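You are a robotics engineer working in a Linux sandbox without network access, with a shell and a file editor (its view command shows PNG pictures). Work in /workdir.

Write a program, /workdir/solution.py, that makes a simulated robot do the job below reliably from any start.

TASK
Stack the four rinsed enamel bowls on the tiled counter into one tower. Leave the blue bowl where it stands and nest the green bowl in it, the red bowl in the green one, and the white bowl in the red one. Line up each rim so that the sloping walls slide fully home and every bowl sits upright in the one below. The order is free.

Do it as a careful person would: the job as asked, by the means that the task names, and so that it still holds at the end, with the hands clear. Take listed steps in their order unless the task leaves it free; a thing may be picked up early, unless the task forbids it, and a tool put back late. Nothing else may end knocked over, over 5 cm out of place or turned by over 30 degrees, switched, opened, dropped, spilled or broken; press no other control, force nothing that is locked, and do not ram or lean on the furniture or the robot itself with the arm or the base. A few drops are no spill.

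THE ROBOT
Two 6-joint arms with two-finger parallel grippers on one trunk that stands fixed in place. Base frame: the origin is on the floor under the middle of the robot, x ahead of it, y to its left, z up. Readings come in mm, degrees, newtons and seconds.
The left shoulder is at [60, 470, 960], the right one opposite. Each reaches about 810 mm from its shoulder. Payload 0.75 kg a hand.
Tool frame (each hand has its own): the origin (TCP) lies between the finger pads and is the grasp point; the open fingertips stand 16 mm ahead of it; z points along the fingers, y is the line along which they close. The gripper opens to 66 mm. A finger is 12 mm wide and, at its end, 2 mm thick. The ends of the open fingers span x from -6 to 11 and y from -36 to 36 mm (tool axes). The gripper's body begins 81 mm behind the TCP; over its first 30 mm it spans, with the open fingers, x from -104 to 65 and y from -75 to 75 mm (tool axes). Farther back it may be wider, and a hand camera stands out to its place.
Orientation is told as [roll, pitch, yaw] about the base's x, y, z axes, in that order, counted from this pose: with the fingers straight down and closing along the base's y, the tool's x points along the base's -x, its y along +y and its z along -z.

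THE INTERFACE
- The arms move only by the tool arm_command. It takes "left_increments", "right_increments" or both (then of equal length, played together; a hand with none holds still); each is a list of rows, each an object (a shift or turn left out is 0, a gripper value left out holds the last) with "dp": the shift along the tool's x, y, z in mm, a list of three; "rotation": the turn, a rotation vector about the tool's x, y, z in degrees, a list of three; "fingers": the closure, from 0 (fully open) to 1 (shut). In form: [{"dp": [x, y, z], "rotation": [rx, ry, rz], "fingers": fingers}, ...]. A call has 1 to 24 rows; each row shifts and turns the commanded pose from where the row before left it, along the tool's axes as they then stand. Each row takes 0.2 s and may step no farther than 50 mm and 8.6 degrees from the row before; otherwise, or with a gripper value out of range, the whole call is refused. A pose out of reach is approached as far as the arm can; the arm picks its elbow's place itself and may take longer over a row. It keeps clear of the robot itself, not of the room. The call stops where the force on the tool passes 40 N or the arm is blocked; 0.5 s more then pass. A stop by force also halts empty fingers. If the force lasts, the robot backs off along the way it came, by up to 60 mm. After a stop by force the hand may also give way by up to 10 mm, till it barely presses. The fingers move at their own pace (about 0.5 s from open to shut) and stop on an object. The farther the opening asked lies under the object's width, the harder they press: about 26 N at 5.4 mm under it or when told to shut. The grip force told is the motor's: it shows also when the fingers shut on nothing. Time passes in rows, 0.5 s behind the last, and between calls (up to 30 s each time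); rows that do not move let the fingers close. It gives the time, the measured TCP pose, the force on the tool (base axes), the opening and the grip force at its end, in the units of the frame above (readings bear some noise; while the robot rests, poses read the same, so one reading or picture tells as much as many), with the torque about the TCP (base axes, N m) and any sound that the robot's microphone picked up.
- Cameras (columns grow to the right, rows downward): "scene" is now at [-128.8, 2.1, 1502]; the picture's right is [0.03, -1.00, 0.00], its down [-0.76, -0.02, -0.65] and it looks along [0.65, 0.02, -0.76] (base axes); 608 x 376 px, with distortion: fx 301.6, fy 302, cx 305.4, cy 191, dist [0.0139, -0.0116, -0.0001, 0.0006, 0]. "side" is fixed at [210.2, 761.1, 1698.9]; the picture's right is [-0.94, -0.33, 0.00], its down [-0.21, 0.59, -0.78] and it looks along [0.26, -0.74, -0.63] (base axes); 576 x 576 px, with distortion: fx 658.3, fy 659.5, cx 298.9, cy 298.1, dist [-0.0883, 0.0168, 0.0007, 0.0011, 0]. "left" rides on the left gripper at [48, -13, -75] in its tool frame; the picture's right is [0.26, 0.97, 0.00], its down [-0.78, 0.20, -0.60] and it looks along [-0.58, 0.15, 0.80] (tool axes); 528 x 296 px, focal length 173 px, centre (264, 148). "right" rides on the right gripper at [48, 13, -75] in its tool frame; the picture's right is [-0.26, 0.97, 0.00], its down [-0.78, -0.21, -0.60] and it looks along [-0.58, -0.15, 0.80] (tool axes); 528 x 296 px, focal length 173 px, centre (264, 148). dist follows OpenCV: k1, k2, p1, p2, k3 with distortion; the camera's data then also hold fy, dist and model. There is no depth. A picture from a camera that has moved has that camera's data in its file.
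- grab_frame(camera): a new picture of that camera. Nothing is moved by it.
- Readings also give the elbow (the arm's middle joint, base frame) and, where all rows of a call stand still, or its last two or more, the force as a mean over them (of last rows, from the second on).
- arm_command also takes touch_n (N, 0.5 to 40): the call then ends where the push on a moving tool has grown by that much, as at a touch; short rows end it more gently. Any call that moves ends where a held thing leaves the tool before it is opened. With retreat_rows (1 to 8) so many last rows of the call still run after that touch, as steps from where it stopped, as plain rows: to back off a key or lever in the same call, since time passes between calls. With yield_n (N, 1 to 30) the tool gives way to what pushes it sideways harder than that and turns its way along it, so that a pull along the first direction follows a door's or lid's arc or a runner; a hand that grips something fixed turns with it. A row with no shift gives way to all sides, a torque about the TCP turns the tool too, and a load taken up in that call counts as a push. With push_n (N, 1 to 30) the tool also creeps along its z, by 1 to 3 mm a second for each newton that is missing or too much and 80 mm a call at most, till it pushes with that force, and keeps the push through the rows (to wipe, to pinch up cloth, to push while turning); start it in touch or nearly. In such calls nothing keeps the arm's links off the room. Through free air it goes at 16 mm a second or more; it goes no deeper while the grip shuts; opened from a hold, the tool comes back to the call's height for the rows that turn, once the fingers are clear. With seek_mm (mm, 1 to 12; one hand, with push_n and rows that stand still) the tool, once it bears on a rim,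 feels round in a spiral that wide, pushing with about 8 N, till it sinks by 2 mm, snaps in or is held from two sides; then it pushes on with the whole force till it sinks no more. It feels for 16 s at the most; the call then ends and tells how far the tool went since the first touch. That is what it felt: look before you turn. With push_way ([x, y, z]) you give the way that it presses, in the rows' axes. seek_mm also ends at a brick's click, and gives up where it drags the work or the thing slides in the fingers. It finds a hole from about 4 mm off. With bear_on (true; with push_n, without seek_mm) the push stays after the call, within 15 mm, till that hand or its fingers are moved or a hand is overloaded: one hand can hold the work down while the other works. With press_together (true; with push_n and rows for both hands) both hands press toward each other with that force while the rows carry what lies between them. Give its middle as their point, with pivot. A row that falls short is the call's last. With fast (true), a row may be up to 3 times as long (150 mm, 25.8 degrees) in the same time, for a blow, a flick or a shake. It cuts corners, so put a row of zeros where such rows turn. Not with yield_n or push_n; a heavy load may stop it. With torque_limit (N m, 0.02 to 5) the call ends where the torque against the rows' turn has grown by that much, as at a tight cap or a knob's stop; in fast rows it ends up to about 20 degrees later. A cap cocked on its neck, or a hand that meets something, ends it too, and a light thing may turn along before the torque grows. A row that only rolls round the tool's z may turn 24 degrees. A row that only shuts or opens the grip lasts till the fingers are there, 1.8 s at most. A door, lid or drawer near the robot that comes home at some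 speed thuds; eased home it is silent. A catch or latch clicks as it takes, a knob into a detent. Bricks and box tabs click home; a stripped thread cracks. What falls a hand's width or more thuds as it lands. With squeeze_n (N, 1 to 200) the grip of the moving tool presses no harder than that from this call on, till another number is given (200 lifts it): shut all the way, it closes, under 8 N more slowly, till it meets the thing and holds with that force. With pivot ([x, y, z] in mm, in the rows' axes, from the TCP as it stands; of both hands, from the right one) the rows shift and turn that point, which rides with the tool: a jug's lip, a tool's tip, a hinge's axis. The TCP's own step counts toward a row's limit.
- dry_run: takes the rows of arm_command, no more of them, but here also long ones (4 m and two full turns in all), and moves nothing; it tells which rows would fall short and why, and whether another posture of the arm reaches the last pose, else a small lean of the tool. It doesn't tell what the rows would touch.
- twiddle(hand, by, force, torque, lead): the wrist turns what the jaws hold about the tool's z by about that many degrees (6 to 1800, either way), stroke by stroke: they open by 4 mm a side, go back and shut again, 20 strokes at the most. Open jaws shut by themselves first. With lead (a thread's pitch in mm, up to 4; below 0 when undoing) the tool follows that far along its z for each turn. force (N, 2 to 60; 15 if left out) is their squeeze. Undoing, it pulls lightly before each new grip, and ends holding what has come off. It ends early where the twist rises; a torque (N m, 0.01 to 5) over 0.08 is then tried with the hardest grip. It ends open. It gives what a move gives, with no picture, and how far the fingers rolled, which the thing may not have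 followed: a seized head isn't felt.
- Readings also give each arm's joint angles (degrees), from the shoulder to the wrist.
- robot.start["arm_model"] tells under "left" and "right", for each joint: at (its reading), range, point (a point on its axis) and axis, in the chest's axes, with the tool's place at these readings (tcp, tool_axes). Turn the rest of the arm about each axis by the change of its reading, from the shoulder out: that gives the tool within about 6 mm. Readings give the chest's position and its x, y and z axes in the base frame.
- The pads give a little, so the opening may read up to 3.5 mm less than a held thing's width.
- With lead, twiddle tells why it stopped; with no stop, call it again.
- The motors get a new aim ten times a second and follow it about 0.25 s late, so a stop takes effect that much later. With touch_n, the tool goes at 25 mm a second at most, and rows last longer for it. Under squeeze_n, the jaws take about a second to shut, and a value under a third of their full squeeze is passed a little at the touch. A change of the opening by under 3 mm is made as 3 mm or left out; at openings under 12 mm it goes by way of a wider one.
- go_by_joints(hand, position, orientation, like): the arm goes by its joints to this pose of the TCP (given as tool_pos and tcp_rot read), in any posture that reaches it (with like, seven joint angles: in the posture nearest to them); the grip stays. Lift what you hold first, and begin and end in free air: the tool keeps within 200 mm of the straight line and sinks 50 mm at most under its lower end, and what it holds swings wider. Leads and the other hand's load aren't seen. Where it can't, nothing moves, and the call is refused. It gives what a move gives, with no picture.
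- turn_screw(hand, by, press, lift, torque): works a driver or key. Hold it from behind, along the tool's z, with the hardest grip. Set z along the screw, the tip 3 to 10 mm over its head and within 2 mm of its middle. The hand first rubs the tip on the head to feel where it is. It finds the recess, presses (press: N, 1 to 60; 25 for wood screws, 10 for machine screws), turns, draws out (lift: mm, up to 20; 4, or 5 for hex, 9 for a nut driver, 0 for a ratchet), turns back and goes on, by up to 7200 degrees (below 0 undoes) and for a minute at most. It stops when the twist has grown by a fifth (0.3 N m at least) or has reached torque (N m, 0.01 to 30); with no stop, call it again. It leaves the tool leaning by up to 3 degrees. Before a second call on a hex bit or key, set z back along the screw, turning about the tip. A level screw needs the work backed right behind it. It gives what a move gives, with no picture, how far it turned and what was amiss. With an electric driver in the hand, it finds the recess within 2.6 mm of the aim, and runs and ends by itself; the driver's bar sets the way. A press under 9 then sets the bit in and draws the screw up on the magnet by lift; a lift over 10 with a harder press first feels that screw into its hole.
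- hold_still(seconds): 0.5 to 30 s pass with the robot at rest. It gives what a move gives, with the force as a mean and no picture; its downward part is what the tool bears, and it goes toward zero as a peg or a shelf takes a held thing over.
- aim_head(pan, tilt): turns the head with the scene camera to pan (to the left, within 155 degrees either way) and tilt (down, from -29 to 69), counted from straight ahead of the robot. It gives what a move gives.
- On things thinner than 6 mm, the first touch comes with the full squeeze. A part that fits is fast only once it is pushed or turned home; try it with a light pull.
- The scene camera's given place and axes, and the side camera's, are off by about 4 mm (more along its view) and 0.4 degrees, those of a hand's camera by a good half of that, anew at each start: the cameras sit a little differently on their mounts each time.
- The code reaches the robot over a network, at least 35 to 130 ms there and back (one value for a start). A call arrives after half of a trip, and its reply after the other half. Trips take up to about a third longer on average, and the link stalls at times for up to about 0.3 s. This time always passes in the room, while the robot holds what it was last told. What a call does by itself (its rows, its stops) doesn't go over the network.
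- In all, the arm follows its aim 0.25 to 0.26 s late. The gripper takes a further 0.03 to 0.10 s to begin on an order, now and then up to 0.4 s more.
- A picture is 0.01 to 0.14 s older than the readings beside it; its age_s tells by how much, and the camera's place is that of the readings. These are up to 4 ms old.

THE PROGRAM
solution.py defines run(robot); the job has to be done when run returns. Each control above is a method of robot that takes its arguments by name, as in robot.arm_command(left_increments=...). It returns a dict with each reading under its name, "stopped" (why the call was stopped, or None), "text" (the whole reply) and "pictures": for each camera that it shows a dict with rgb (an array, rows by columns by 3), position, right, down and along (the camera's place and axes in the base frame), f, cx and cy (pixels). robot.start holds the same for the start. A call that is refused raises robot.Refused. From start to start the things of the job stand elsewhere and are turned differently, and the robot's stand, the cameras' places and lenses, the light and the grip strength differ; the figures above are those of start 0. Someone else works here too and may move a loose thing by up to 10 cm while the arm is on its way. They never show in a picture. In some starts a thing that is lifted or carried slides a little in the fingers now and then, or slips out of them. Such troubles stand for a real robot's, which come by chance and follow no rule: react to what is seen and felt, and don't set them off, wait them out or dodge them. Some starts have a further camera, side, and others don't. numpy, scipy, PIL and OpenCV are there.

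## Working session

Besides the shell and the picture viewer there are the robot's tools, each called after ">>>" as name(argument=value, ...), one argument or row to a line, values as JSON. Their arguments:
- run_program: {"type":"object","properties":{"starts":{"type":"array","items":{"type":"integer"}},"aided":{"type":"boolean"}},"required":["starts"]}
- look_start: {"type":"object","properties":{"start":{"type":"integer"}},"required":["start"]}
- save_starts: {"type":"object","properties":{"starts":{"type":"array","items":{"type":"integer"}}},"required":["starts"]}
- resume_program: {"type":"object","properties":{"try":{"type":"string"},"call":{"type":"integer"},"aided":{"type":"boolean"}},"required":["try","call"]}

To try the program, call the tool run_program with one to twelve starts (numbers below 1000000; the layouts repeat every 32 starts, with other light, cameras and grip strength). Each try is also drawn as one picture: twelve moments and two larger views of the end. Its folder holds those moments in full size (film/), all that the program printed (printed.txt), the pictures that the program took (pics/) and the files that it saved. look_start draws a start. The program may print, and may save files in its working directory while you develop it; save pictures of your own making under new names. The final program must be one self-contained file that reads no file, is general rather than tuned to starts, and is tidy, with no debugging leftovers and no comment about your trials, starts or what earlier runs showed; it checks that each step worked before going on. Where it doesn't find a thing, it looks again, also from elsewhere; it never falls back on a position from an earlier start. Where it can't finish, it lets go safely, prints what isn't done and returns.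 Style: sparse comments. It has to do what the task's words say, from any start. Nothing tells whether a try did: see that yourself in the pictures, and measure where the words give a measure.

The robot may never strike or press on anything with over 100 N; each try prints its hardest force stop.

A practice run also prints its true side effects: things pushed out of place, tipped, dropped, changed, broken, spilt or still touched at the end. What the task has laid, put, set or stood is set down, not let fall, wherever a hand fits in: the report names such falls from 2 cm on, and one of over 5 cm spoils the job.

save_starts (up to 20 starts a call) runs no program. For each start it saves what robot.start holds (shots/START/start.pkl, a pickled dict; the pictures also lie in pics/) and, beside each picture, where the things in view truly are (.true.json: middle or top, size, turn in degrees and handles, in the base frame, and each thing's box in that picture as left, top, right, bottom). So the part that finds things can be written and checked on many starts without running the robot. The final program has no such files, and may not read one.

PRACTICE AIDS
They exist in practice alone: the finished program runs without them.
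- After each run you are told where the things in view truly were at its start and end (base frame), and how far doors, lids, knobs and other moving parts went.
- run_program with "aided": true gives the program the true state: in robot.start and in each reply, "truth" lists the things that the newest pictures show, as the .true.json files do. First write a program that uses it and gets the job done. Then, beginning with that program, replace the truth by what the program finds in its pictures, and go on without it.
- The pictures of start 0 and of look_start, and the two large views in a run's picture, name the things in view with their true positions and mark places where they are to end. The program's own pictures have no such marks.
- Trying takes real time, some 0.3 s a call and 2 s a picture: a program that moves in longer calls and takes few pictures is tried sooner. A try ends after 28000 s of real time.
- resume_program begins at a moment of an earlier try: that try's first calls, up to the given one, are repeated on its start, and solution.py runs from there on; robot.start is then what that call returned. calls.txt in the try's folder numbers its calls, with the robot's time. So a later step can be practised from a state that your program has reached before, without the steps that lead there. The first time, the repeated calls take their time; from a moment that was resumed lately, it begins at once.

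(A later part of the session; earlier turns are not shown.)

```bash
cd /workdir && cat dev/p0_head.py dev/p1_vision.py
```

```text
"""Nests the green, red and white bowls in the blue one.

The head camera finds the bowls. A leaning hand, its camera on top, pinches a bowl's wall and
measures rims from close by: where to grip, how the bowl hangs, and how deep it has sunk.
"""
import cv2
import numpy as np
from scipy.optimize import least_squares
from scipy.spatial.transform import Rotation

UP = np.array([0., 0., 1.])
ORDER = ('blue', 'green', 'red', 'white')
HUE = {'blue': (-1, 0, 1), 'green': (-1, 1, 0), 'red': (1, -1, 0), 'white': (0, 0, 1)}   # weights of r, g, b

COUNTER_Z = 920.
APRON = 100.            # height of the counter's tiled front
BOWL_HEIGHT = 61.
RIM_Z = COUNTER_Z + BOWL_HEIGHT
RIM_R = 75.
PROFILE = np.array([[RIM_R, 0.], [71., 15.], [67., 28.], [52., 46.], [32., 61.]])  # radius, depth
WALL = 13.              # the upper wall's slope from upright
FACET = 40.             # the wall has a flat every so many degrees; nested flats must line up
SHIFTS = (20, 10, 20, 5, 20, 10)    # turns, one after another, that try out all of a facet
PITCH = 15.             # rim to rim when a bowl is fully home; twice that on crossed flats
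LANE = 200.             # so far behind the counter's front a carried bowl clears the appliances

GRIP_R = 68.8
GRIP_DEPTH = 13.
REACH = 570.            # shoulder to wrist
FAR = 722.              # shoulder to a level bowl in the hand
FINGERTIP = np.array([-3., 0., 16.])
FINGER = np.array([[-5, -1, 20], [10, -1, 20], [-5, 3, 20], [10, 3, 20], [-18, -1, -75],
                   [32, -1, -60], [32, -1, -42], [31, 26, -42], [25, 30, -75], [-18, 30, -75.]])
HAND_BALLS = np.array([[-80, 0, -114, 31], [3, 58, -92, 30], [3, -58, -92, 30], [0, 0, -160, 45],
                       [3, 22, 8, 9], [3, -22, 8, 9], [8, 34, -50, 24], [8, -34, -50, 24.]])


class Trouble(Exception):
    """A step didn't work."""


def unit(v):
    return v / np.linalg.norm(v)


def heading(degrees):
    a = np.radians(degrees)
    return np.stack([np.cos(a), np.sin(a), 0. * a], -1)


def bearing(v):
    return np.degrees(np.arctan2(v[1], v[0]))


def flat(v):
    return np.hypot(v[..., 0], v[..., 1])


def wrap(a, period=360.):
    return (a + period / 2) % period - period / 2


def ramp(x, low, high):
    return np.clip((x - low) / (high - low), 0, 1)


def turn(degrees):
    return Rotation.from_rotvec(np.radians(degrees)).as_matrix()


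def turn_of(matrix):
    return np.degrees(Rotation.from_matrix(matrix).as_rotvec())


def angle(a, b):
    return np.degrees(np.arctan2(np.linalg.norm(np.cross(a, b)), a @ b))


def swing(a, b):
    """The shortest turn that takes direction a to b."""
    axis = np.cross(a, b)
    return turn(axis / (np.linalg.norm(axis) + 1e-12) * angle(a, b))


class Rim:
    def __init__(self, centre, normal=UP):
        self.centre, self.normal = np.array(centre, float), np.array(normal, float)

    def ring(self, angles, radius=RIM_R, depth=0.):
        return self.centre + (radius * heading(angles) - depth * UP) @ swing(UP, self.normal).T


def fit(misses, x, noise):
    """A robust fit of three shifts and two slopes."""
    return least_squares(misses, x, loss='cauchy', f_scale=noise, x_scale=[1, 1, 1, .01, .01], max_nfev=10).x


class View:
    """One picture, with how well each pixel matches each colour."""

    def __init__(self, picture, fingers=()):
        self.cam = picture
        self.eye = np.array(picture['position'], float)
        self.axes = np.array([picture[k] for k in ('right', 'down', 'along')], float)
        self.rgb = cv2.GaussianBlur(np.asarray(picture['rgb'], np.float32), (0, 0), 0.7)
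        log = np.log(self.rgb + 8)
        r, b = log[..., 0] - log[..., 1], log[..., 2] - log[..., 1]
        light = self.rgb[..., 1]
        tiles = (r > -0.05) & (r < 0.35) & (b < -0.35) & (light > 60)
        level = 150.
        if tiles.mean() > 0.03:     # the yellow tiles tell the colour cast
            r = r - (np.median(r[tiles]) - 0.13)
            b = b - np.clip(np.median(b[tiles]) + 0.6, -0.12, 0.12)
            level = np.median(light[tiles])
        plain = ramp(r, -0.15, -0.05) * ramp(r, 0.42, 0.3)
        self.maps = {
            'red': ramp(r, 0.45, 0.8) * ramp(b, 0.25, 0.1),
            'green': ramp(r, -0.03, -0.22) * ramp(b, 0.2, 0.05),
            'blue': ramp(b - r, 0.1, 0.45) * ramp(b, 0., 0.15),
            'white': plain * ramp(b, -0.48, -0.28) * ramp(light / level, 0.4, 0.6),
            'tile': plain * ramp(b, -0.25, -0.4) * ramp(light / level, 0.2, 0.35)}
        hidden = self.shadow(fingers, 9)
        tinted = self.maps['red'] + self.maps['green'] + self.maps['blue'] > 0.4
        hidden[tinted | (light > 0.62 * level)] = 0
        hidden = cv2.morphologyEx(hidden, cv2.MORPH_OPEN, np.ones((5, 5), np.uint8))
        hidden = cv2.morphologyEx(hidden, cv2.MORPH_CLOSE, np.ones((9, 9), np.uint8))
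        self.clear = 1 - hidden.astype(np.float32)

    def shadow(self, solids, grow):
        mask = np.zeros(self.rgb.shape[:2], np.uint8)
        for points in solids:
            cv2.fillConvexPoly(mask, cv2.convexHull(self.project(points).astype(np.int32)), 1)
        return cv2.dilate(mask, np.ones((grow, grow), np.uint8))

    def project(self, points):
        c = self.cam
        d = (points - self.eye) @ self.axes.T
        x, y = (d[..., i] / np.maximum(d[..., 2], 5.) for i in (0, 1))
        if c.get('dist') is not None:
            k1, k2, p1, p2, k3 = c['dist']
            q = np.minimum(x * x + y * y, 2.5)
            s = 1 + q * (k1 + q * (k2 + q * k3))
            x, y = (x * s + 2 * p1 * x * y + p2 * (q + 2 * x * x),
                    y * s + 2 * p2 * x * y + p1 * (q + 2 * y * y))
        return np.stack([c['cx'] + c['f'] * x, c['cy'] + c.get('fy', c['f']) * y], -1)

    @staticmethod
    def sample(image, pixels):
        return cv2.remap(image, pixels.astype(np.float32), None, cv2.INTER_LINEAR)

    def shares(self, colour, centres, depth=BOWL_HEIGHT):
        """For each rim centre: the colour's share inside and outside a bowl's outline, and how
        much of that is in sight."""
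        spokes = heading(np.arange(0, 360, 12.))
        toward = self.eye - centres
        ahead, above = (toward @ spokes.T)[..., None], toward[:, 2, None, None]

        def outline(depth, margin):
            profile = PROFILE[PROFILE[:, 1] <= depth]
            radii, depths = profile.T
            widest = profile[(radii + (ahead - radii) * depths / (above + depths)).argmax(-1)]
            return centres[:, None] + (widest[..., :1] + margin) * spokes - widest[..., 1:] * UP

        inside = np.hstack([outline(min(depth, 30), -8), centres[:, None] + 42 * spokes[::2]])
        shares, seen = [], 1.
        for points in (inside, outline(depth, 9)):
            pixels = self.project(points)
            weight = self.sample(self.clear, pixels)
            hits = (self.sample(self.maps[colour], pixels) * weight).sum(1)
            shares.append(hits / (weight.sum(1) + 1e-6))
            seen = np.minimum(seen, weight.mean(1))
        return *shares, seen

    def fills(self, colour, rim):
        return self.shares(colour, rim.centre[None])[0][0] > 0.3

    def find(self, colour, near, span, depth=BOWL_HEIGHT):
        """The best matching rim centre within span of near and at its height, and its score."""
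        span = np.broadcast_to(span, 2)
        for half, step in ((span, max(6., span.max() / 50)), ((12, 12), 2.)):
            grid = np.meshgrid(*(np.arange(-h, h + 1, step) for h in half), [0.])
            centres = near + np.stack(grid, -1).reshape(-1, 3)
            inside, outside, seen = self.shares(colour, centres, depth)
            scores = (inside - outside) * ramp(seen, 0.08, 0.3)
            near = centres[scores > scores.max() - 0.01]
            near = near[flat(near - centres[scores.argmax()]) < 25].mean(0)
        return near, scores.max()

    def outline(self, rim, angles):
        """Pixels of the rim, or of the wall just under it where that shows from outside."""
        lip, wall = rim.ring(angles), rim.ring(angles, *PROFILE[1])
        outward = (lip - rim.centre) / RIM_R - np.tan(np.radians(WALL + 2)) * rim.normal
        shows = ((self.eye - lip) * outward).sum(1) > 0
        return self.project(np.where(shows[:, None], wall, lip))

    def rim_edges(self, colour, rim, span):
        """Edges across the part of the rim that outlines the bowl: angle, pixel, outward
        direction, and whether the colour ends there or just meets a like one."""
        angles = np.arange(0, 360, 3.)
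        points = rim.ring(angles)
        outward = (points - rim.centre) / RIM_R - np.tan(np.radians(WALL + 6)) * rim.normal
        wanted = ((self.eye - points) * outward).sum(1) < 0
        at = self.outline(rim, angles)
        along = self.project(rim.ring(angles + 1)) - self.project(points)
        out = np.c_[along[:, 1], -along[:, 0]] / (flat(along)[:, None] + 1e-9)
        out *= np.sign(((at - at.mean(0)) * out).sum())
        steps = np.arange(-span - 4, span + 4.1, 0.5)
        pixels = at[:, None] + steps[:, None] * out[:, None]
        tint = self.sample(self.maps[colour], pixels)
        rgb = self.sample(self.rgb, pixels)
        tone = np.sqrt(rgb)
        kernel = np.r_[np.full(6, 1 / 6), 0, np.full(6, -1 / 6)][None]
        drop = cv2.filter2D(tint, -1, kernel)
        alike = cv2.erode(tint, np.ones((1, 13), np.uint8)) > 0.8
        contrast = np.abs(cv2.filter2D(tone, -1, kernel)).sum(2)
        edge = np.maximum(drop, 0.4 * alike * contrast / (contrast + 0.8))
        edge *= cv2.erode(self.sample(self.clear, pixels), np.ones((1, 13), np.uint8)) > 0.99
        edge[:, :8] = edge[:, -8:] = 0
        best = (edge * (1 - 0.25 * (steps / span) ** 2)).argmax(1)
        rows = np.arange(len(best))
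        window = np.clip(best[:, None] + np.arange(-4, 5), 0, len(steps) - 1)
        sure = ~alike[rows, best]
        slope = np.where(sure[:, None], np.maximum(-np.gradient(rgb @ HUE[colour], axis=1), 0),
                         np.abs(np.gradient(tone, axis=1)).sum(2))
        weight = slope[rows[:, None], window] ** 2 + 1e-9
        shift = (weight * steps[window]).sum(1) / weight.sum(1)
        good = wanted & (edge[rows, best] > 0.22)
        return angles[good], (at + shift[:, None] * out)[good], out[good], sure[good]

    def misses(self, rim, angles, pixels, out):
        return ((self.outline(rim, angles) - pixels) * out).sum(1)

    def refine(self, colour, start, spans, tie):
        """Fits a rim's place and tilt to the edges near start; gives it and its support."""
        frame = swing(UP, start.normal)

        def rim_at(x):
            return Rim(start.centre + x[:3], unit(frame @ [x[3], x[4], 1.]))

        def misses(x):
            return self.misses(rim_at(x), angles, edges, out)

        x = np.zeros(5)
        for span in spans:
            angles, edges, out, sure = self.rim_edges(colour, rim_at(x), span)
            if sure.sum() < 15:
                return None, 0.
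            weight = np.where(sure, 1., 0.6)
            x = fit(lambda x: np.r_[weight * misses(x), x[:3] / 25, x[3:] / 0.1,
                                    np.tile(tie(rim_at(x)) if tie else [], 40)], x, max(span / 6, 0.8))
        miss = misses(x)
        agreed = angles[np.abs(miss) < 1.5]
        if len(agreed) < 20 or np.diff(np.r_[agreed, agreed[0] + 360]).max() > (260 if tie else 200):
            return None, 0.
        rim = rim_at(x)
        rim.dbg = (angles, edges, miss)  # dbg
        return rim, (weight * np.exp(-miss ** 2)).sum()

    def measure(self, colour, guess, span, tie=None):
        """The rim of that colour within span of the guess, or None; tie(rim) is held near zero."""
        def best(starts):
            return max((self.refine(colour, start, (24, 14, 8, 4, 3), tie) for start in starts),
                       key=lambda found: found[1])

        finds = [self.find(colour, guess.centre + rise * UP, span) for rise in (0., -12., 12.)]
        starts = [guess] + [Rim(centre, guess.normal) for centre, score in finds if score > 0.3]
        rim, support = best(starts)
        if support < 40:
            tilted = best(Rim(starts[-1].centre, turn(18 * heading(way)) @ guess.normal)
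                          for way in (0, 90, 180, 270))
            if tilted[1] > support + 8:
                rim, support = tilted
        rim, support = max((rim, support), *(self.refine(colour, start, (10, 6, 3), tie)
                                             for start in (guess, rim) if start),
                           key=lambda found: found[1])
        if rim: rim.support = support  # dbg
        return rim if support > 22 and self.fills(colour, rim) else None

    def change(self, before, colours, centre):
        """How much a patch of these colours has spread or given way to tiles since before."""
        around = self.shadow([Rim(centre).ring(np.arange(0, 360, 30.), 190)], 1)
        old, new = (around * (sum(view.maps[name] for name in colours) > 0.6) for view in (before, self))
        spread, bared = new > cv2.dilate(old, None), cv2.erode(old, None) * (self.maps['tile'] > 0.6)
        return (spread.sum() + bared.sum()) / max(old.sum(), 1)

    def counter_front(self, y):
        """The x of the counter's front, by where the lower edge of its tiles shows."""
        ys, xs = np.meshgrid(y + np.arange(-150, 151, 10.), np.arange(200, 700, 2.))
        points = np.stack([xs, ys, np.full_like(xs, COUNTER_Z - APRON)], -1)
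        tiled = self.sample(self.maps['tile'], self.project(points)).mean(1) > 0.5
        solid = np.convolve(tiled, np.ones(10), 'valid') == 10
        return xs[solid.argmax(), 0] if solid.any() else None
```

```bash
cd /workdir && cat dev/p2_hand.py
```

```text
class Hand:
    """One arm. A pose is (position, rotation matrix), with the wrist's known skew taken out."""

    def __init__(self, robot, side):
        self.robot, self.side, self.state = robot, side, robot.start
        self.sign = 1 if side == 'right' else -1
        self.shoulder = np.array([60., -470. * self.sign, 960.])
        self.way = -self.sign   # which way round the rim the hand leans
        self.reach = REACH
        self.skew = np.eye(3)   # from the true orientation to the one that the motors tell
        self.aim = self.told()
        self.lean = 35.
        self.load = None        # the held bowl's rim, in the tool frame
        self.firm = False       # the held bowl sits deep in the fingers
        self.astride = False    # the fingers may be down in a bowl
        self.parked = False

    def told(self):
        rot = Rotation.from_euler('xyz', self.state[self.side + '_tcp_rot'], degrees=True)
        return np.array(self.state[self.side + '_tool_pos']), rot.as_matrix() * [-1, 1, -1]

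    def pose(self):
        pos, rot = self.told()
        return pos, self.skew.T @ rot

    def lag(self):
        return self.told()[0] - self.aim[0]

    def give(self):
        """The turn by which the wrist falls short of its aim."""
        return self.pose()[1] @ self.aim[1].T @ self.skew

    def gap(self):
        return self.state[self.side + '_finger_gap']

    def distance(self, point):
        return flat(point - self.shoulder)

    def wrist(self, pos, rot):
        return pos - 200 * self.skew @ rot[:, 2] - self.shoulder

    def wrist_joints(self, pos, rot):
        """The wrist's bend, and its roll counted the way that turns the camera on top."""
        wrist, rot = self.wrist(pos, rot), self.skew @ rot
        length = np.linalg.norm(wrist)
        slope = np.arcsin(wrist[2] / length) - np.arccos(min((length - 3500 / length) / 600, 1))
        forearm = np.cos(slope) * heading(bearing(wrist)) + np.sin(slope) * UP
        hinge = rot.T @ np.cross(forearm, rot[:, 2])
        roll = np.degrees(np.arctan2(self.way * hinge[0], hinge[1]))
        return angle(forearm, rot[:, 2]), (roll + 90) % 360 - 90

    def drawn_in(self, pos, rot):
        wrist = self.wrist(pos, rot)
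        excess = flat(wrist) - np.sqrt(max(self.reach ** 2 - wrist[2] ** 2, 0))
        return pos - max(excess, 0) * heading(bearing(wrist)), rot

    def send(self, rows):
        self.parked = False
        for i in range(0, len(rows), 24):
            try:
                self.state = self.robot.arm_command(**{self.side + '_increments': rows[i:i + 24]})
            except self.robot.Refused:
                self.aim = self.told()
                raise
            if self.state['stopped']:
                dbg('STOP', self.told()[0], self.gap(), self.state[self.side + '_finger_force'], self.state[self.side + '_force'])  # dbg
                self.aim = self.told()
                stretched = np.linalg.norm(self.wrist(*self.pose())) > self.reach - 15
                if stretched and 'force' in self.state['stopped']:  # there friction reads as force
                    self.reach = max(self.reach - 8, REACH - 24)
                raise Trouble(self.state['stopped'])

    def move(self, *poses, step=40., degrees=7., gap=None):
        rows = []
        for pose in poses:
            pos, rot = self.aim[0], self.skew.T @ self.aim[1]
            goal = self.drawn_in(*pose)
            shift, spin = goal[0] - pos, turn_of(goal[1] @ rot.T)
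            count = int(max(np.linalg.norm(shift) / step, np.linalg.norm(spin) / degrees)) + 1
            for part in np.arange(1, count + 1) / count:
                to_pos, to_rot = self.drawn_in(pos + part * shift, turn(part * spin) @ rot)
                at_pos, at_rot = self.aim
                dp = at_rot.T @ (to_pos - at_pos)
                dp *= min(1, 49 / (np.linalg.norm(dp) + 1e-9))
                self.aim = at_pos + at_rot @ dp, self.skew @ to_rot
                rows.append({'dp': dp.tolist(), 'rotation': turn_of(at_rot.T @ self.aim[1]).tolist()})
        if gap is not None:
            rows[0]['fingers'] = 1 - gap / 66
        self.send(rows)

    def nudge(self, *shifts, spin=np.eye(3)):
        self.move(*((self.aim[0] + shift, spin @ self.skew.T @ self.aim[1]) for shift in shifts), step=15)

    def settle(self, pos, rot):
        """Makes up for the joints' friction; the height comes last and from above."""
        for count in range(7):
            at_pos, at_rot = self.pose()
            miss, spin = pos - at_pos, rot @ at_rot.T
            if count < 3 and (flat(miss) > 4.5 or np.linalg.norm(turn_of(spin)) > 2.5):
                self.nudge(miss * [1, 1, 0], spin=spin)
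            elif miss[2] < -1.5:
                self.nudge(miss[2] * UP)
            elif miss[2] > 3.5:
                self.nudge((miss[2] + 40) * UP, (miss[2] + 4) * UP)
            else:
                return flat(miss) < 9
        return False

    def fingers(self, gap):
        self.send([{'fingers': 1 - gap / 66}, {}])

    def view(self):
        picture = dict(self.robot.grab_frame(camera=self.side)['pictures'][self.side])
        pos, rot = self.pose()
        picture['position'] = pos + self.skew.T @ (picture['position'] - pos)
        for name in ('right', 'down', 'along'):
            picture[name] = self.skew.T @ picture[name]
        finger = FINGER + [0, self.gap() / 2, 0]
        return View(picture, [pos + finger * [1, k, 1] @ rot.T for k in (1, -1)])

    def look(self, colour, guess, span, known):
        """Measures a rim. One whose tilt is known also tells how the wrist is skewed."""
        rim = self.view().measure(colour, guess, span)
        dbg_look(self, colour, guess, rim, span)  # dbg
        if (rim is None or angle(rim.normal, guess.normal) > (13 if known else 30)
                or abs(rim.centre[2] - guess.centre[2]) > 32):
            raise Trouble(f'the {colour} bowl is not seen standing where it was')
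        if not known:
            return rim
        pos, skew = self.pose()[0], swing(guess.normal, rim.normal)
        self.skew = self.skew @ skew
        return Rim(pos + skew.T @ (rim.centre - pos), guess.normal)

    def grip_pose(self, rim, azimuth, depth=GRIP_DEPTH):
        """The fingers astride the wall, leaning along it; azimuth points from them to the middle."""
        inward, wall = heading(azimuth), np.radians(WALL)
        down = np.sin(wall) * inward - np.cos(wall) * UP
        across = self.way * (np.cos(wall) * inward + np.sin(wall) * UP)
        ahead = np.cross(across, down)
        rot = np.c_[ahead, across, down] @ turn([0, self.lean, 0])
        pos = -GRIP_R * inward + depth / np.cos(wall) * down + 5 * ahead - rot @ FINGERTIP
        tilt = swing(UP, rim.normal)
        return rim.centre + tilt @ pos, tilt @ rot

    def carry_pose(self, centre, azimuth, normal=UP):
        """The held bowl at centre and facing along normal, or as nearly so as reach allows."""
        rot = self.grip_pose(Rim(centre), azimuth)[1]
        rot = swing(rot @ self.load.normal, normal) @ rot
        axis = heading(bearing(centre - self.shoulder) - 90)
        for tilt in np.arange(0, 14.1, 0.5):
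            pose = centre - turn(tilt * axis) @ rot @ self.load.centre, turn(tilt * axis) @ rot
            if np.linalg.norm(self.wrist(*pose)) <= self.reach:
                break
        return pose

    @staticmethod
    def room(pos, rot, obstacles):
        """The hand's clearance from bowls with these rim centres."""
        balls = pos + HAND_BALLS[:, :3] @ rot.T
        return min([(np.hypot(np.maximum(flat(balls - top) - RIM_R, 0),
                              np.maximum(balls[:, 2] - top[2], 0)) - HAND_BALLS[:, 3]).min()
                    for top in obstacles], default=99.)

    def best_grip(self, rim, obstacles, dislike=lambda azimuth: 0.):
        """Where round the rim the hand has reach, room and a sound wrist: cost and azimuth.
        A bowl that slips rolls toward the fingers, so these had better be beside it than in front."""
        def cost(azimuth):
            pos, rot = self.grip_pose(rim, azimuth)
            bend, roll = self.wrist_joints(pos, rot)
            housing = pos + rot @ HAND_BALLS[0, :3]
            stretch = max(np.linalg.norm(self.wrist(pos, rot)) - self.reach + 22, 0)
            return (stretch * min(stretch, 30) / 60
                    + max(roll - 150, 0) ** 2 / 12 + max(28 - bend, 0) / 2
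                    + max(22 - self.room(pos, rot, obstacles), 0) / 2
                    + max(housing[0] - rim.centre[0], 0) / 4
                    + abs(self.way * (azimuth - facing) + 46) / 25 + 2.5 * heading(azimuth)[0] ** 2
                    + dislike(azimuth))

        facing = bearing(rim.centre - self.shoulder)
        return min((cost(azimuth), azimuth) for azimuth in facing + self.way * np.arange(-90, 41., 2))

    def take(self, rim):
        pos, rot = self.pose()
        self.load = Rim(rot.T @ (rim.centre - pos), rot.T @ rim.normal)
        self.firm = (self.load.centre - FINGERTIP) @ self.load.normal > 7 and self.gap() < 5

    def held(self):
        pos, rot = self.pose()
        return Rim(pos + rot @ self.load.centre, rot @ self.load.normal)

    def check_load(self, colour):
        """Measures how the bowl hangs in the fingers, and gives its rim. Only half of that shows,
        so the fit is tied to a wall between the fingertips, near where they gripped it."""
        def grip(rim):
            tip = pos + rot @ FINGERTIP - rim.centre
            depth = -tip @ rim.normal
            out = np.linalg.norm(tip + depth * rim.normal) + np.tan(np.radians(WALL)) * depth - 69.5
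            along = tip @ unit(np.cross(rim.normal, rot[:, 1]))
            return np.array([depth / 12, out / 4, along / 9])

        if self.gap() < 1.5:
            raise Trouble(f'the {colour} bowl slipped out')
        guess, view, (pos, rot) = self.held(), self.view(), self.pose()
        before = grip(guess) * [1, 0, 1]
        rim = view.measure(colour, guess, 25, (lambda rim: grip(rim) - before) if self.gap() < 4.5 else None)
        dbg_look(self, colour, guess, rim, 25)  # dbg
        if rim is None:
            self.firm = self.firm and self.gap() < 4.5 and view.fills(colour, guess)
        elif np.linalg.norm(rim.centre - guess.centre) > 40 or angle(rim.normal, guess.normal) > 15:
            self.firm = False
        else:
            self.take(rim)
        return rim or guess

    def withdraw(self):
        """Rises along the wall that the fingers straddle."""
        pos, rot = self.pose()
        self.move((pos + 60 * unit(UP - rot[2, 1] * rot[:, 1]), rot), step=15)
        self.astride = False

    def let_go(self):
        pos, rot = self.pose()
        self.move((pos + UP, rot))      # stop pressing first
        self.load = None
        self.fingers(24)
        self.withdraw()

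    def park(self):
        if not self.parked:
            self.skew, self.lean, self.way = np.eye(3), 20., -self.sign
            pos, rot = self.pose()
            self.move((np.r_[pos[:2], max(pos[2], 1120)], rot),
                      self.grip_pose(Rim([340, -520 * self.sign, 1150]), 20 * self.sign))
            self.parked = True
```

```bash
cd /workdir && cat dev/p3_job.py; cat dev/p9_debug.py; cat dev/build.sh dev/sm.sh
```

```text
def off_flat(facet, leeway):
    """A cost for azimuths that miss the flats, if one of these is known."""
    return lambda azimuth: 0. if facet is None else (wrap(azimuth - facet, FACET) / leeway) ** 2


def lean_for(distance):
    return np.interp(distance, (620, 700, 750), (35, 48, 56))


class Job:
    def __init__(self, robot):
        self.robot = robot
        self.hands = [Hand(robot, side) for side in ('right', 'left')]
        self.level = 1          # bowls in the tower, all of them home
        self.spots = {}         # rim centres of the loose bowls, by the head camera
        self.tower = None       # the same for the tower's top
        self.front = None       # the counter's front edge
        self.scene = None       # the head's last view with the hands out of the way
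        self.facets = {}        # for a bowl, an azimuth that meets a flat
        self.datum = None       # the hand that measured the tower's top, and its own terms then
        self.refuge = None      # where and how the held bowl can be set down

    def head_view(self):
        return View(self.robot.grab_frame(camera='scene')['pictures']['scene'])

    def outlooks(self):
        for pan in (-5, -28, 22, -5):
            self.robot.aim_head(pan=pan, tilt=42)
            self.scene = self.head_view()
            yield self.scene
        for hand in self.hands:
            for y in (-400, -100):
                hand.way, hand.lean = -hand.sign, 48.
                hand.move(hand.grip_pose(Rim([480, y * hand.sign, 1160]), 75 * hand.sign))
                view = hand.view()
                hand.park()
                yield view

    def survey(self):
        """Finds the tower and the loose bowls; tells whether the next one lies in the tower."""
        top, colour = ORDER[self.level - 1:self.level + 1]
        found = {}
        for view in self.outlooks():
            self.front = self.front or view.counter_front(0.)
            x, span = (self.front + 170, (190, 570)) if self.front else (540, (240, 570))
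            for name in set(ORDER[self.level - 1:]) - set(found):
                raised = PITCH * (self.level - 1) * (name == top)
                spot, score = view.find(name, np.array([x, -90, RIM_Z + raised]), span,
                                        PITCH if raised else BOWL_HEIGHT)
                dbg('survey', name, spot, '%.2f' % score)  # dbg
                if score > 0.66:
                    found[name] = spot
            if top in found and colour in found:
                self.tower = found.pop(top)
                self.spots.update(found)
                return False
            if top not in found and self.datum:
                spot, score = view.find(colour, self.tower + PITCH * UP, 130, PITCH)
                dbg('survey nested', colour, spot, '%.2f' % score)  # dbg
                if score > 0.45:
                    self.tower = spot - PITCH * UP
                    self.spots.pop(colour, None)
                    return True
        raise Trouble(f'the {top if colour in found else colour} bowl is not found')

    def others(self, colour):
        return [spot for name, spot in self.spots.items() if name != colour]

    def free_spot(self, colour, cost):
        """The place for that bowl on the counter, clear of the others, with the least cost."""
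        bowls = np.array([self.tower, *self.spots.values()])
        front = min(self.front or np.inf, bowls[:, 0].min() - 45)
        xs, ys = np.meshgrid(front + np.arange(46, LANE, 4.), np.arange(-480, 331, 4.))
        places = np.c_[xs.ravel(), ys.ravel(), np.full(xs.size, RIM_Z)]
        room = np.min([flat(places - top) for top in [self.tower, *self.others(colour)]], 0)
        return places[np.argmin(cost(places) + 1.5 * np.maximum(172 - room, 0) + 1e3 * (room < 158)
                                + 0.6 * np.maximum(front + 62 - places[:, 0], 0))]

    def plan(self, colour):
        """The hand that takes the bowl, and where it hands it on if it can't reach the tower."""
        def stretch(hand):
            return max(hand.distance(self.spots[colour]), hand.distance(self.tower))

        def far(places):
            return np.max([hand.distance(places) for hand in self.hands], 0)

        hand = min(self.hands, key=stretch)
        giver = min(self.hands, key=lambda hand: hand.distance(self.spots[colour]))
        taker = min(self.hands, key=lambda hand: hand.distance(self.tower))
        if stretch(hand) > FAR and giver is not taker:
            spot = self.free_spot(colour, lambda places: np.maximum(far(places), far(places) / 2 + 335))
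            if max(far(spot), taker.distance(self.tower)) < stretch(hand) - 15:
                return giver, spot
        if stretch(hand) > FAR + 60:
            raise Trouble(f'the {colour} bowl or the tower is out of reach')
        return hand, None

    def inspect(self, hand, colour, rim, known):
        """Measures the tower's top rim from above, in the hand's own terms."""
        azimuth = hand.best_grip(Rim(self.tower + PITCH * UP), self.others(colour))[1]
        pos, rot = hand.grip_pose(Rim(rim.centre), azimuth)
        hand.move((pos + 115 * UP, rot), (pos + 75 * UP, rot), gap=66)
        return hand.look(colour, rim, 110, known)

    def gauge(self, colour):
        """The rim of the bowl that lies in the tower, measured just as the one under it was."""
        hand, hand.lean, hand.skew, offset = self.datum
        for _ in range(3):
            seen = self.inspect(hand, colour, Rim(self.tower + offset + PITCH * UP), False)
            shift = (seen.centre - 35 * seen.normal - offset - self.tower) * [1, 1, 0]
            self.tower = self.tower + shift
            if flat(shift) < 25:
                return Rim(seen.centre - offset, seen.normal)
        raise Trouble('the tower was moved')

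    def grip_dislike(self, colour, rim, floor):
        """A cost for grips off the flats, or where too little wall stands above floor."""
        return lambda azimuth: (off_flat(self.facets.get(colour), 2.)(azimuth)
                                + max(floor + 16 - rim.ring(azimuth + 180)[2], 0))

    def pinch(self, hand, colour, rim, floor=COUNTER_Z):
        """Grips the wall on a flat; in the tower, no deeper than floor, the next rim's height."""
        def target():
            return hand.grip_pose(rim, azimuth, np.clip(rim.ring(azimuth + 180)[2] - floor - 2, 8, GRIP_DEPTH))

        level = floor == COUNTER_Z
        obstacles = self.others(colour) + ([self.tower] if level else [])
        hand.fingers(40)
        for further in SHIFTS:
            azimuth = hand.best_grip(rim, obstacles, self.grip_dislike(colour, rim, floor))[1]
            pos, rot = target()
            back = 15 * unit(hand.shoulder - pos)
            hand.move((pos + back + 100 * UP, rot), (pos + 60 * UP, rot))
            before, rim = rim, hand.look(colour, rim, 120, level)
            if flat(rim.centre - before.centre) > 30:
                continue
            pos, rot = target()
            pos, hand.astride = pos - hand.lag() * [0, 0, 1], True
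            hand.move((pos + 30 * UP, rot), (pos + 6 * UP, rot), step=15)
            before, rim = rim, hand.look(colour, rim, 110, level)
            if flat(rim.centre - before.centre) < 15 and hand.settle(*target()):
                dbg('grip', colour, 'az %.0f' % azimuth, 'miss', hand.pose()[0] - target()[0], dbg_joints(hand))  # dbg
                hand.fingers(0)
                dbg('pinch gap', hand.gap())  # dbg
                if 1.5 < hand.gap() < 4.2:
                    hand.take(rim)
                    self.facets[colour] = azimuth
                    self.refuge = np.r_[rim.centre[:2], rim.centre[2] if level else floor + PITCH], azimuth
                    return
                self.facets[colour] = azimuth + further
                hand.fingers(40)
            else: dbg('no settle', hand.pose()[0] - target()[0], dbg_joints(hand))  # dbg
            hand.withdraw()
        raise Trouble(f'no firm grip on the {colour} bowl')

    def tower_moved(self):
        change = self.head_view().change(self.scene, ORDER[:self.level], self.tower)
        dbg('tower check %.2f' % change)  # dbg
        return change > 0.12

    def low_way(self, hand, colour, goal, azimuth):
        """Steps toward goal, as (rim centre, azimuth), as far as a bowl held low has room."""
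        start, first = self.refuge
        obstacles = [self.tower, *self.others(colour)]
        count = int(flat(goal - start) / 22) + 1
        way = []
        for part in np.arange(1, count + 1) / count:
            place, turned = start + part * (goal - start) * [1, 1, 0], first + part * (azimuth - first)
            place[0] = min(place[0], (self.front or np.inf) + LANE)
            if (min(flat(place - top) for top in obstacles) < 2 * RIM_R + 20
                    or hand.room(*hand.carry_pose(place + 20 * UP, turned), obstacles) < 15):
                break
            way.append((place, turned))
        return way

    def rise(self, hand):
        """Lifts the held bowl till it clears the tower; gives the height to ask for from there on."""
        start, height = hand.held().centre, self.tower[2] + BOWL_HEIGHT + 42
        if start[2] < height - 15:
            dbg_slip(self, hand)  # dbg
            hand.move(hand.carry_pose(np.r_[start[:2], height], self.refuge[1]), step=35)
            height += np.clip(height - 10 - hand.held().centre[2], 0, 25)
        return height

    def cross(self, hand, goal, azimuth, height):
        hand.move(hand.carry_pose(np.r_[goal[:2], height], azimuth), step=35)
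        self.refuge = goal, azimuth

    def carry(self, hand, colour, goal, azimuth):
        """Brings the bowl over goal, low for as long as it can be, so that a slip is a short fall."""
        def check_grip():
            hand.check_load(colour)
            if not hand.firm:
                raise Trouble(f'the {colour} bowl slid in the fingers')

        def move_low(way):
            hand.move(*(hand.carry_pose(place + 45 * UP, turned) for place, turned in way), step=24)
            self.refuge = way[-1]
            check_grip()

        move_low([self.refuge])
        if self.tower_moved():
            raise Trouble('the tower was moved')
        way = self.low_way(hand, colour, goal, azimuth)
        if way:
            move_low(way)
        if flat(goal - self.refuge[0]) > 5:
            height = self.rise(hand)
            check_grip()
            self.cross(hand, goal, azimuth, height)
            hand.check_load(colour)
        if self.tower_moved():
            self.find_refuge(hand, colour)
            raise Trouble('the tower was moved')

    def find_refuge(self, hand, colour):
        """Draws the held bowl aside to see where the tower is now, and picks a place clear of it."""
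        def over(place):
            self.cross(hand, place, self.counter_azimuth(hand, colour, place), self.rise(hand))

        over(np.r_[self.spots[colour][0], self.tower[1] - 300 * hand.sign, RIM_Z])
        spot, score = self.head_view().find(ORDER[self.level - 1], self.tower, 130, PITCH)
        if score > 0.4:
            self.tower = spot
        over(self.free_spot(colour, lambda places: flat(places - self.spots[colour]) / 3
                            + np.maximum(hand.distance(places) - 660, 0)))

    def lower(self, hand, centre, azimuth, twists=(), slant=None):
        """Lowers the bowl to centre and presses lightly, twisting it to and fro. The press tips it
        toward the fingers, so it comes down slanted the other way."""
        slant = UP + 0.05 * heading(azimuth) if slant is None else slant
        stages = [[(45, 0)], [(18, 0)], [(2, 0), (-11, 0)] + [(-11, twist) for twist in twists]]
        shift = np.zeros(3)
        for stage in stages:
            hand.move(*(hand.carry_pose(centre + shift + rise * UP, azimuth + twist, slant if rise < 40 else UP)
                        for rise, twist in stage), step=10, degrees=3.5)
            dbg('  stage', stage[0][0], 'lag', hand.lag(), 'off', hand.held().centre - centre, hand.state[hand.side + '_force'], dbg_joints(hand))  # dbg
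            if stage is stages[0] and hand.lag()[2] > 20:
                raise Trouble('the bowl met something on its way down')
            shift += np.clip(centre - hand.held().centre, -6, 6) * [1, 1, 0]

    def set_down(self, hand, colour):
        self.lower(hand, *self.refuge)
        for _ in range(3):
            if hand.lag()[2] > 10:
                break
            hand.nudge(-5 * UP)
        dbg('set down lag', hand.lag())  # dbg
        self.facets[colour] = self.refuge[1]
        hand.let_go()

    def nest(self, hand, colour, home):
        """Lowers the held bowl into the tower. Between tries it is righted if it sits askew, or
        turned if its flats don't line up."""
        home = home - 3 * unit(hand.pose()[1][:, 2] * [1, 1, 0])    # the press pushes the hand ahead
        slant, rightings, shifts, limit = None, 0, list(SHIFTS), 0.85 * PITCH
        while True:
            self.lower(hand, home, self.refuge[1], (6, -6, 3, 0), slant)
            rim = hand.check_load(colour)
            tilt, rise = angle(rim.normal, UP), rim.centre[2] - home[2]
            dbg('SEAT', colour, 'az %.0f' % self.refuge[1], rim.centre - home, 'tilt %.1f' % tilt, np.degrees(rim.normal[:2]), 'give', np.degrees((hand.give() @ UP)[:2]), 'lag', hand.lag(), hand.state[hand.side + '_force'], dbg_tower())  # dbg
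            if DBG_LEDGE and self.level not in self.facets: self.facets[self.level] = 0; break  # dbg
            if hand.firm and tilt > (7 if rise > limit else 3) and rightings < 2:
                slant, rightings = hand.give().T @ UP, rightings + 1
            elif hand.firm and rise > limit and shifts:
                limit = max(limit, rise - 7)    # the arm's flex adds to every height read
                self.facets[ORDER[self.level - 1]] = self.refuge[1] + shifts.pop(0)
                self.lift_and_turn(hand, colour, home)
            else:
                break
        self.facets[colour] = self.refuge[1]
        hand.let_go()

    def counter_azimuth(self, hand, colour, place):
        return hand.best_grip(Rim(place), [self.tower, *self.others(colour)])[1]

    def seat_azimuth(self, hand, colour, home, leeway):
        facet = self.facets.get(ORDER[self.level - 1])
        return hand.best_grip(Rim(home), self.others(colour), off_flat(facet, leeway))[1]

    def lift_and_turn(self, hand, colour, home):
        before, after = self.refuge[1], self.seat_azimuth(hand, colour, home, 2.)
        hand.move(hand.carry_pose(home + 62 * UP, before), hand.carry_pose(home + 62 * UP, after), step=14)
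        self.refuge = home, after
        hand.check_load(colour)

    def fetch(self, hand, colour):
        """Takes a bowl from the counter into the tower."""
        top = self.inspect(hand, ORDER[self.level - 1], Rim(self.tower), True).centre
        if flat(top - self.tower) > 40:
            raise Trouble('the tower was moved')
        home, skew = top + PITCH * UP, hand.skew
        self.datum = hand, hand.lean, skew, top - self.tower
        self.pinch(hand, colour, Rim(self.spots[colour]))
        self.carry(hand, colour, home, self.seat_azimuth(hand, colour, home, 4.))
        hand.skew = skew
        self.nest(hand, colour, home)

    def hand_on(self, hand, colour, place):
        self.pinch(hand, colour, Rim(self.spots[colour]))
        place = np.r_[place[:2], self.refuge[0][2]]
        self.carry(hand, colour, place, self.counter_azimuth(hand, colour, place))
        self.set_down(hand, colour)

    def reseat(self, colour, rim):
        """Takes up a bowl that is caught in the tower, and lowers it anew."""
        def cost(choice):
            hand, hand.way, hand.lean = choice
            return (hand.best_grip(rim, self.others(colour), self.grip_dislike(colour, rim, self.tower[2]))[0]
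                    + hand.best_grip(Rim(self.tower + PITCH * UP), self.others(colour))[0] + hand.lean / 20)

        self.clear_hands()
        hand, hand.way, hand.lean = min(((hand, way, lean) for hand in self.hands for way in (1, -1)
                                         for lean in (35, 45, 52)), key=cost)
        dbg('RESEAT', hand.side, hand.way, hand.lean)  # dbg
        seen = self.inspect(hand, colour, rim, True)
        floor = seen.centre[2] - (rim.centre[2] - self.tower[2])
        self.pinch(hand, colour, seen, floor)
        if angle(rim.normal, UP) < 8 and rim.centre[2] - self.tower[2] > 1.5 * PITCH:
            self.facets[ORDER[self.level - 1]] = self.facets[colour] + FACET / 2
        self.lift_and_turn(hand, colour, self.refuge[0])
        self.nest(hand, colour, self.refuge[0])

    def advance(self):
        """One go at the next bowl: sees it home, seats it anew, hands it on, or fetches it."""
        colour = ORDER[self.level]
        if self.survey():
            rim = self.gauge(colour)
            rise, tilt = rim.centre[2] - self.tower[2] - PITCH, angle(rim.normal, UP)
            dbg('GAUGE', colour, len(LOG) - 1, 'rise %.1f tilt %.1f' % (rise, tilt), np.degrees(rim.normal[:2]), dbg_tower())  # dbg
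            if rise < -9:
                raise Trouble(f'the {colour} bowl is not in the tower')
            if max(rise, 0) + tilt < 7.5:
                self.tower, self.level, self.datum = self.tower + PITCH * UP, self.level + 1, None
            else:
                self.reseat(colour, rim)
            return
        hand, relay = self.plan(colour)
        goal = self.tower if relay is None else relay
        hand.way = -hand.sign
        hand.lean = lean_for(max(hand.distance(self.spots[colour]), hand.distance(goal) + 5 * self.level))
        dbg('PLAN', colour, hand.side, 'lean %.0f' % hand.lean, 'dist %.0f' % hand.distance(goal), 'relay', relay, 'front', self.front)  # dbg
        if relay is None:
            self.fetch(hand, colour)
        else:
            self.hand_on(hand, colour, relay)

    def clear_hands(self):
        """Sets down what is still held, and parks both hands."""
        for hand in self.hands:
            if hand.load is not None and hand.gap() > 1.5:
                if flat(hand.held().centre - self.refuge[0]) > 25:
                    self.cross(hand, *self.refuge, self.rise(hand))
                self.set_down(hand, ORDER[self.level])
            if hand.astride:
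                hand.let_go()
            hand.park()


def run(robot):
    job = Job(robot)
    goes = [0] * len(ORDER)
    while True:
        try:
            job.clear_hands()
            if job.level == len(ORDER) or goes[job.level] > 9 + 2 * DBG_SLIPS:
                break
            goes[job.level] += 1
            job.advance()
        except (Trouble, robot.Refused) as trouble:
            dbg('TROUBLE', trouble)  # dbg
            print(f'Setback: {trouble}.')
            goes[0] += 1
            if goes[0] > 25:
                break
    if job.level < len(ORDER):
        print(f'Not nested: {", ".join(ORDER[job.level:])}.')
    else:
        print('All four bowls are nested.')


import pickle, traceback
np.set_printoptions(precision=1, suppress=True, linewidth=250)
DBG_LEDGE = False; DBG_SLIPS = 0; SLIP = {'n': {}, 'arm': None, 'reset': False}
LOG = []; LINES = []; TRUTH = {'t': [], 'clock': 0}


def dbg(*a):
    LINES.append('%5.1f ' % TRUTH['clock'] + ' '.join(str(x) for x in a))


def dbg_axis(t):
    g = np.array(t['centre']); y = np.radians(t['yaw']); g[:2] -= 2.2 * np.array([np.cos(y), np.sin(y)]); return g + [0, 0, 30]


def dbg_near(p):
    T = [t for t in TRUTH['t'] if 'bowl' in t['name'] and 'centre' in t]
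    return min(T, key=lambda t: np.linalg.norm((dbg_axis(t) - p - [0, 0, 6]) * [1, 1, 2])) if T else None


def dbg_tower():
    T = [t for t in TRUTH['t'] if 'bowl' in t['name']]
    C = sorted([t for t in T if 'centre' in t], key=lambda t: t['centre'][2])
    if not C: return ''
    return 'TRUE ' + ' '.join('(%.0f,%.0f,%.0f t%d y%d)' % (*dbg_axis(t), t['tilt'], t['yaw'] % 40) for t in C if flat(dbg_axis(t) - dbg_axis(C[-1])) < 100)


def dbg_joints(hand):
    return 'd %.0f J %s' % (np.linalg.norm(hand.wrist(*hand.pose())), np.array(hand.state[hand.side + '_joint angles'][4:]))


def dbg_look(hand, colour, guess, rim, span):
    LOG[-1].update(span=span, colour=colour, guess=(guess.centre, guess.normal), skew=hand.skew, rim=rim and (rim.centre, rim.normal))
    if rim is None: return dbg('  look', len(LOG) - 1, colour, 'NONE')
    t = dbg_near(rim.centre); pos, rot = hand.pose()
    tip = pos + rot @ FINGERTIP - rim.centre
    dbg('  look', len(LOG) - 1, colour, 'vs guess', rim.centre - guess.centre, 'n', np.degrees(rim.normal[:2]), 'sup %.0f' % rim.support, 'tipdepth %.1f' % -(tip @ rim.normal), 'gap', hand.gap(),
        *(('| vs true', rim.centre - dbg_axis(t), 'tilt', t['tilt'], 'yaw', t['yaw'] % 40) if t else ()))


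def dbg_slip(job, hand):
    n = SLIP['n'].get(job.level, 0)
    if n < DBG_SLIPS:
        SLIP['n'][job.level] = n + 1; SLIP['arm'] = 1 + (n + job.level) % 2
        dbg('SLIPTEST', ORDER[job.level], 'row', SLIP['arm'], 'from', hand.held().centre, 'az %.0f' % job.refuge[1], 'tower', job.tower, 'front', job.front)


class Proxy:
    def __init__(s, r): s.r = r; s.start = r.start; s.Refused = r.Refused; s.last = r.start
    def __getattr__(s, name):
        def call(**k):
            if name == 'arm_command':
                key = [a for a in k if 'increments' in a][0]
                if SLIP['arm'] is not None:
                    n, rows = SLIP['arm'], k[key]; SLIP['arm'] = None; SLIP['reset'] = True
                    if n and s.r.arm_command(**{key: rows[:n]})['stopped']: dbg('early stop')
                    k = {key: [dict(r, fingers=1) for r in rows[n:] + [{}] * 3], 'squeeze_n': 1.5}
                elif SLIP['reset']:
                    SLIP['reset'] = False; k['squeeze_n'] = 200
            out = getattr(s.r, name)(**k)
            if name == 'grab_frame':
                TRUTH['t'] = out.get('truth') or []
                LOG.append(dict(cam=k['camera'], pic=out['pictures'][k['camera']], truth=TRUTH['t'], state={a: b for a, b in s.last.items() if a not in ('pictures', 'truth', 'text')}))
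            else:
                s.last = out; TRUTH['clock'] = out.get('clock', TRUTH['clock'])
            return out
        return call


real_run = run


def run(robot):
    try:
        real_run(Proxy(robot))
    except Exception:
        dbg(traceback.format_exc()); print(traceback.format_exc())
    finally:
        open('notes.txt', 'w').write('\n'.join(LINES) + '\n')
        pickle.dump(LOG, open('log.pkl', 'wb'))
#!/bin/bash
cd /workdir
if [ "$1" = final ]; then cat dev/p0_head.py dev/p1_vision.py dev/p2_hand.py dev/p3_job.py | grep -v '# dbg$' > solution.py
else cat dev/p0_head.py dev/p1_vision.py dev/p2_hand.py dev/p3_job.py dev/p9_debug.py > solution.py; fi
cat dev/p0_head.py dev/p1_vision.py dev/p2_hand.py dev/p3_job.py dev/p9_debug.py > dev/sol.py
python -m py_compile solution.py
#!/bin/bash
for r in runs/$1_*; do echo "== $r  pinches: $(grep -E 'pinch gap|no settle' $r/notes.txt | awk '{printf "%s ", ($2=="no")?"NS":$4}')"; grep -E "SEAT|HEAD|GAUGE|TROUBLE|STOP|Error|SLIPTEST${2:+|$2}" $r/notes.txt | sed -E 's/ +/ /g; s/\[ /[/g; s/front.*//; s/lag \[[^]]*\] \[[^]]*\]//' | cut -c1-200; done
```

```bash
cd /workdir && dev/build.sh && tail -5 solution.py && ls runs | tail -3
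```

```text
    except Exception:
        dbg(traceback.format_exc()); print(traceback.format_exc())
    finally:
        open('notes.txt', 'w').write('\n'.join(LINES) + '\n')
        pickle.dump(LOG, open('log.pkl', 'wb'))
017_start7
017_start8
017_start9
```

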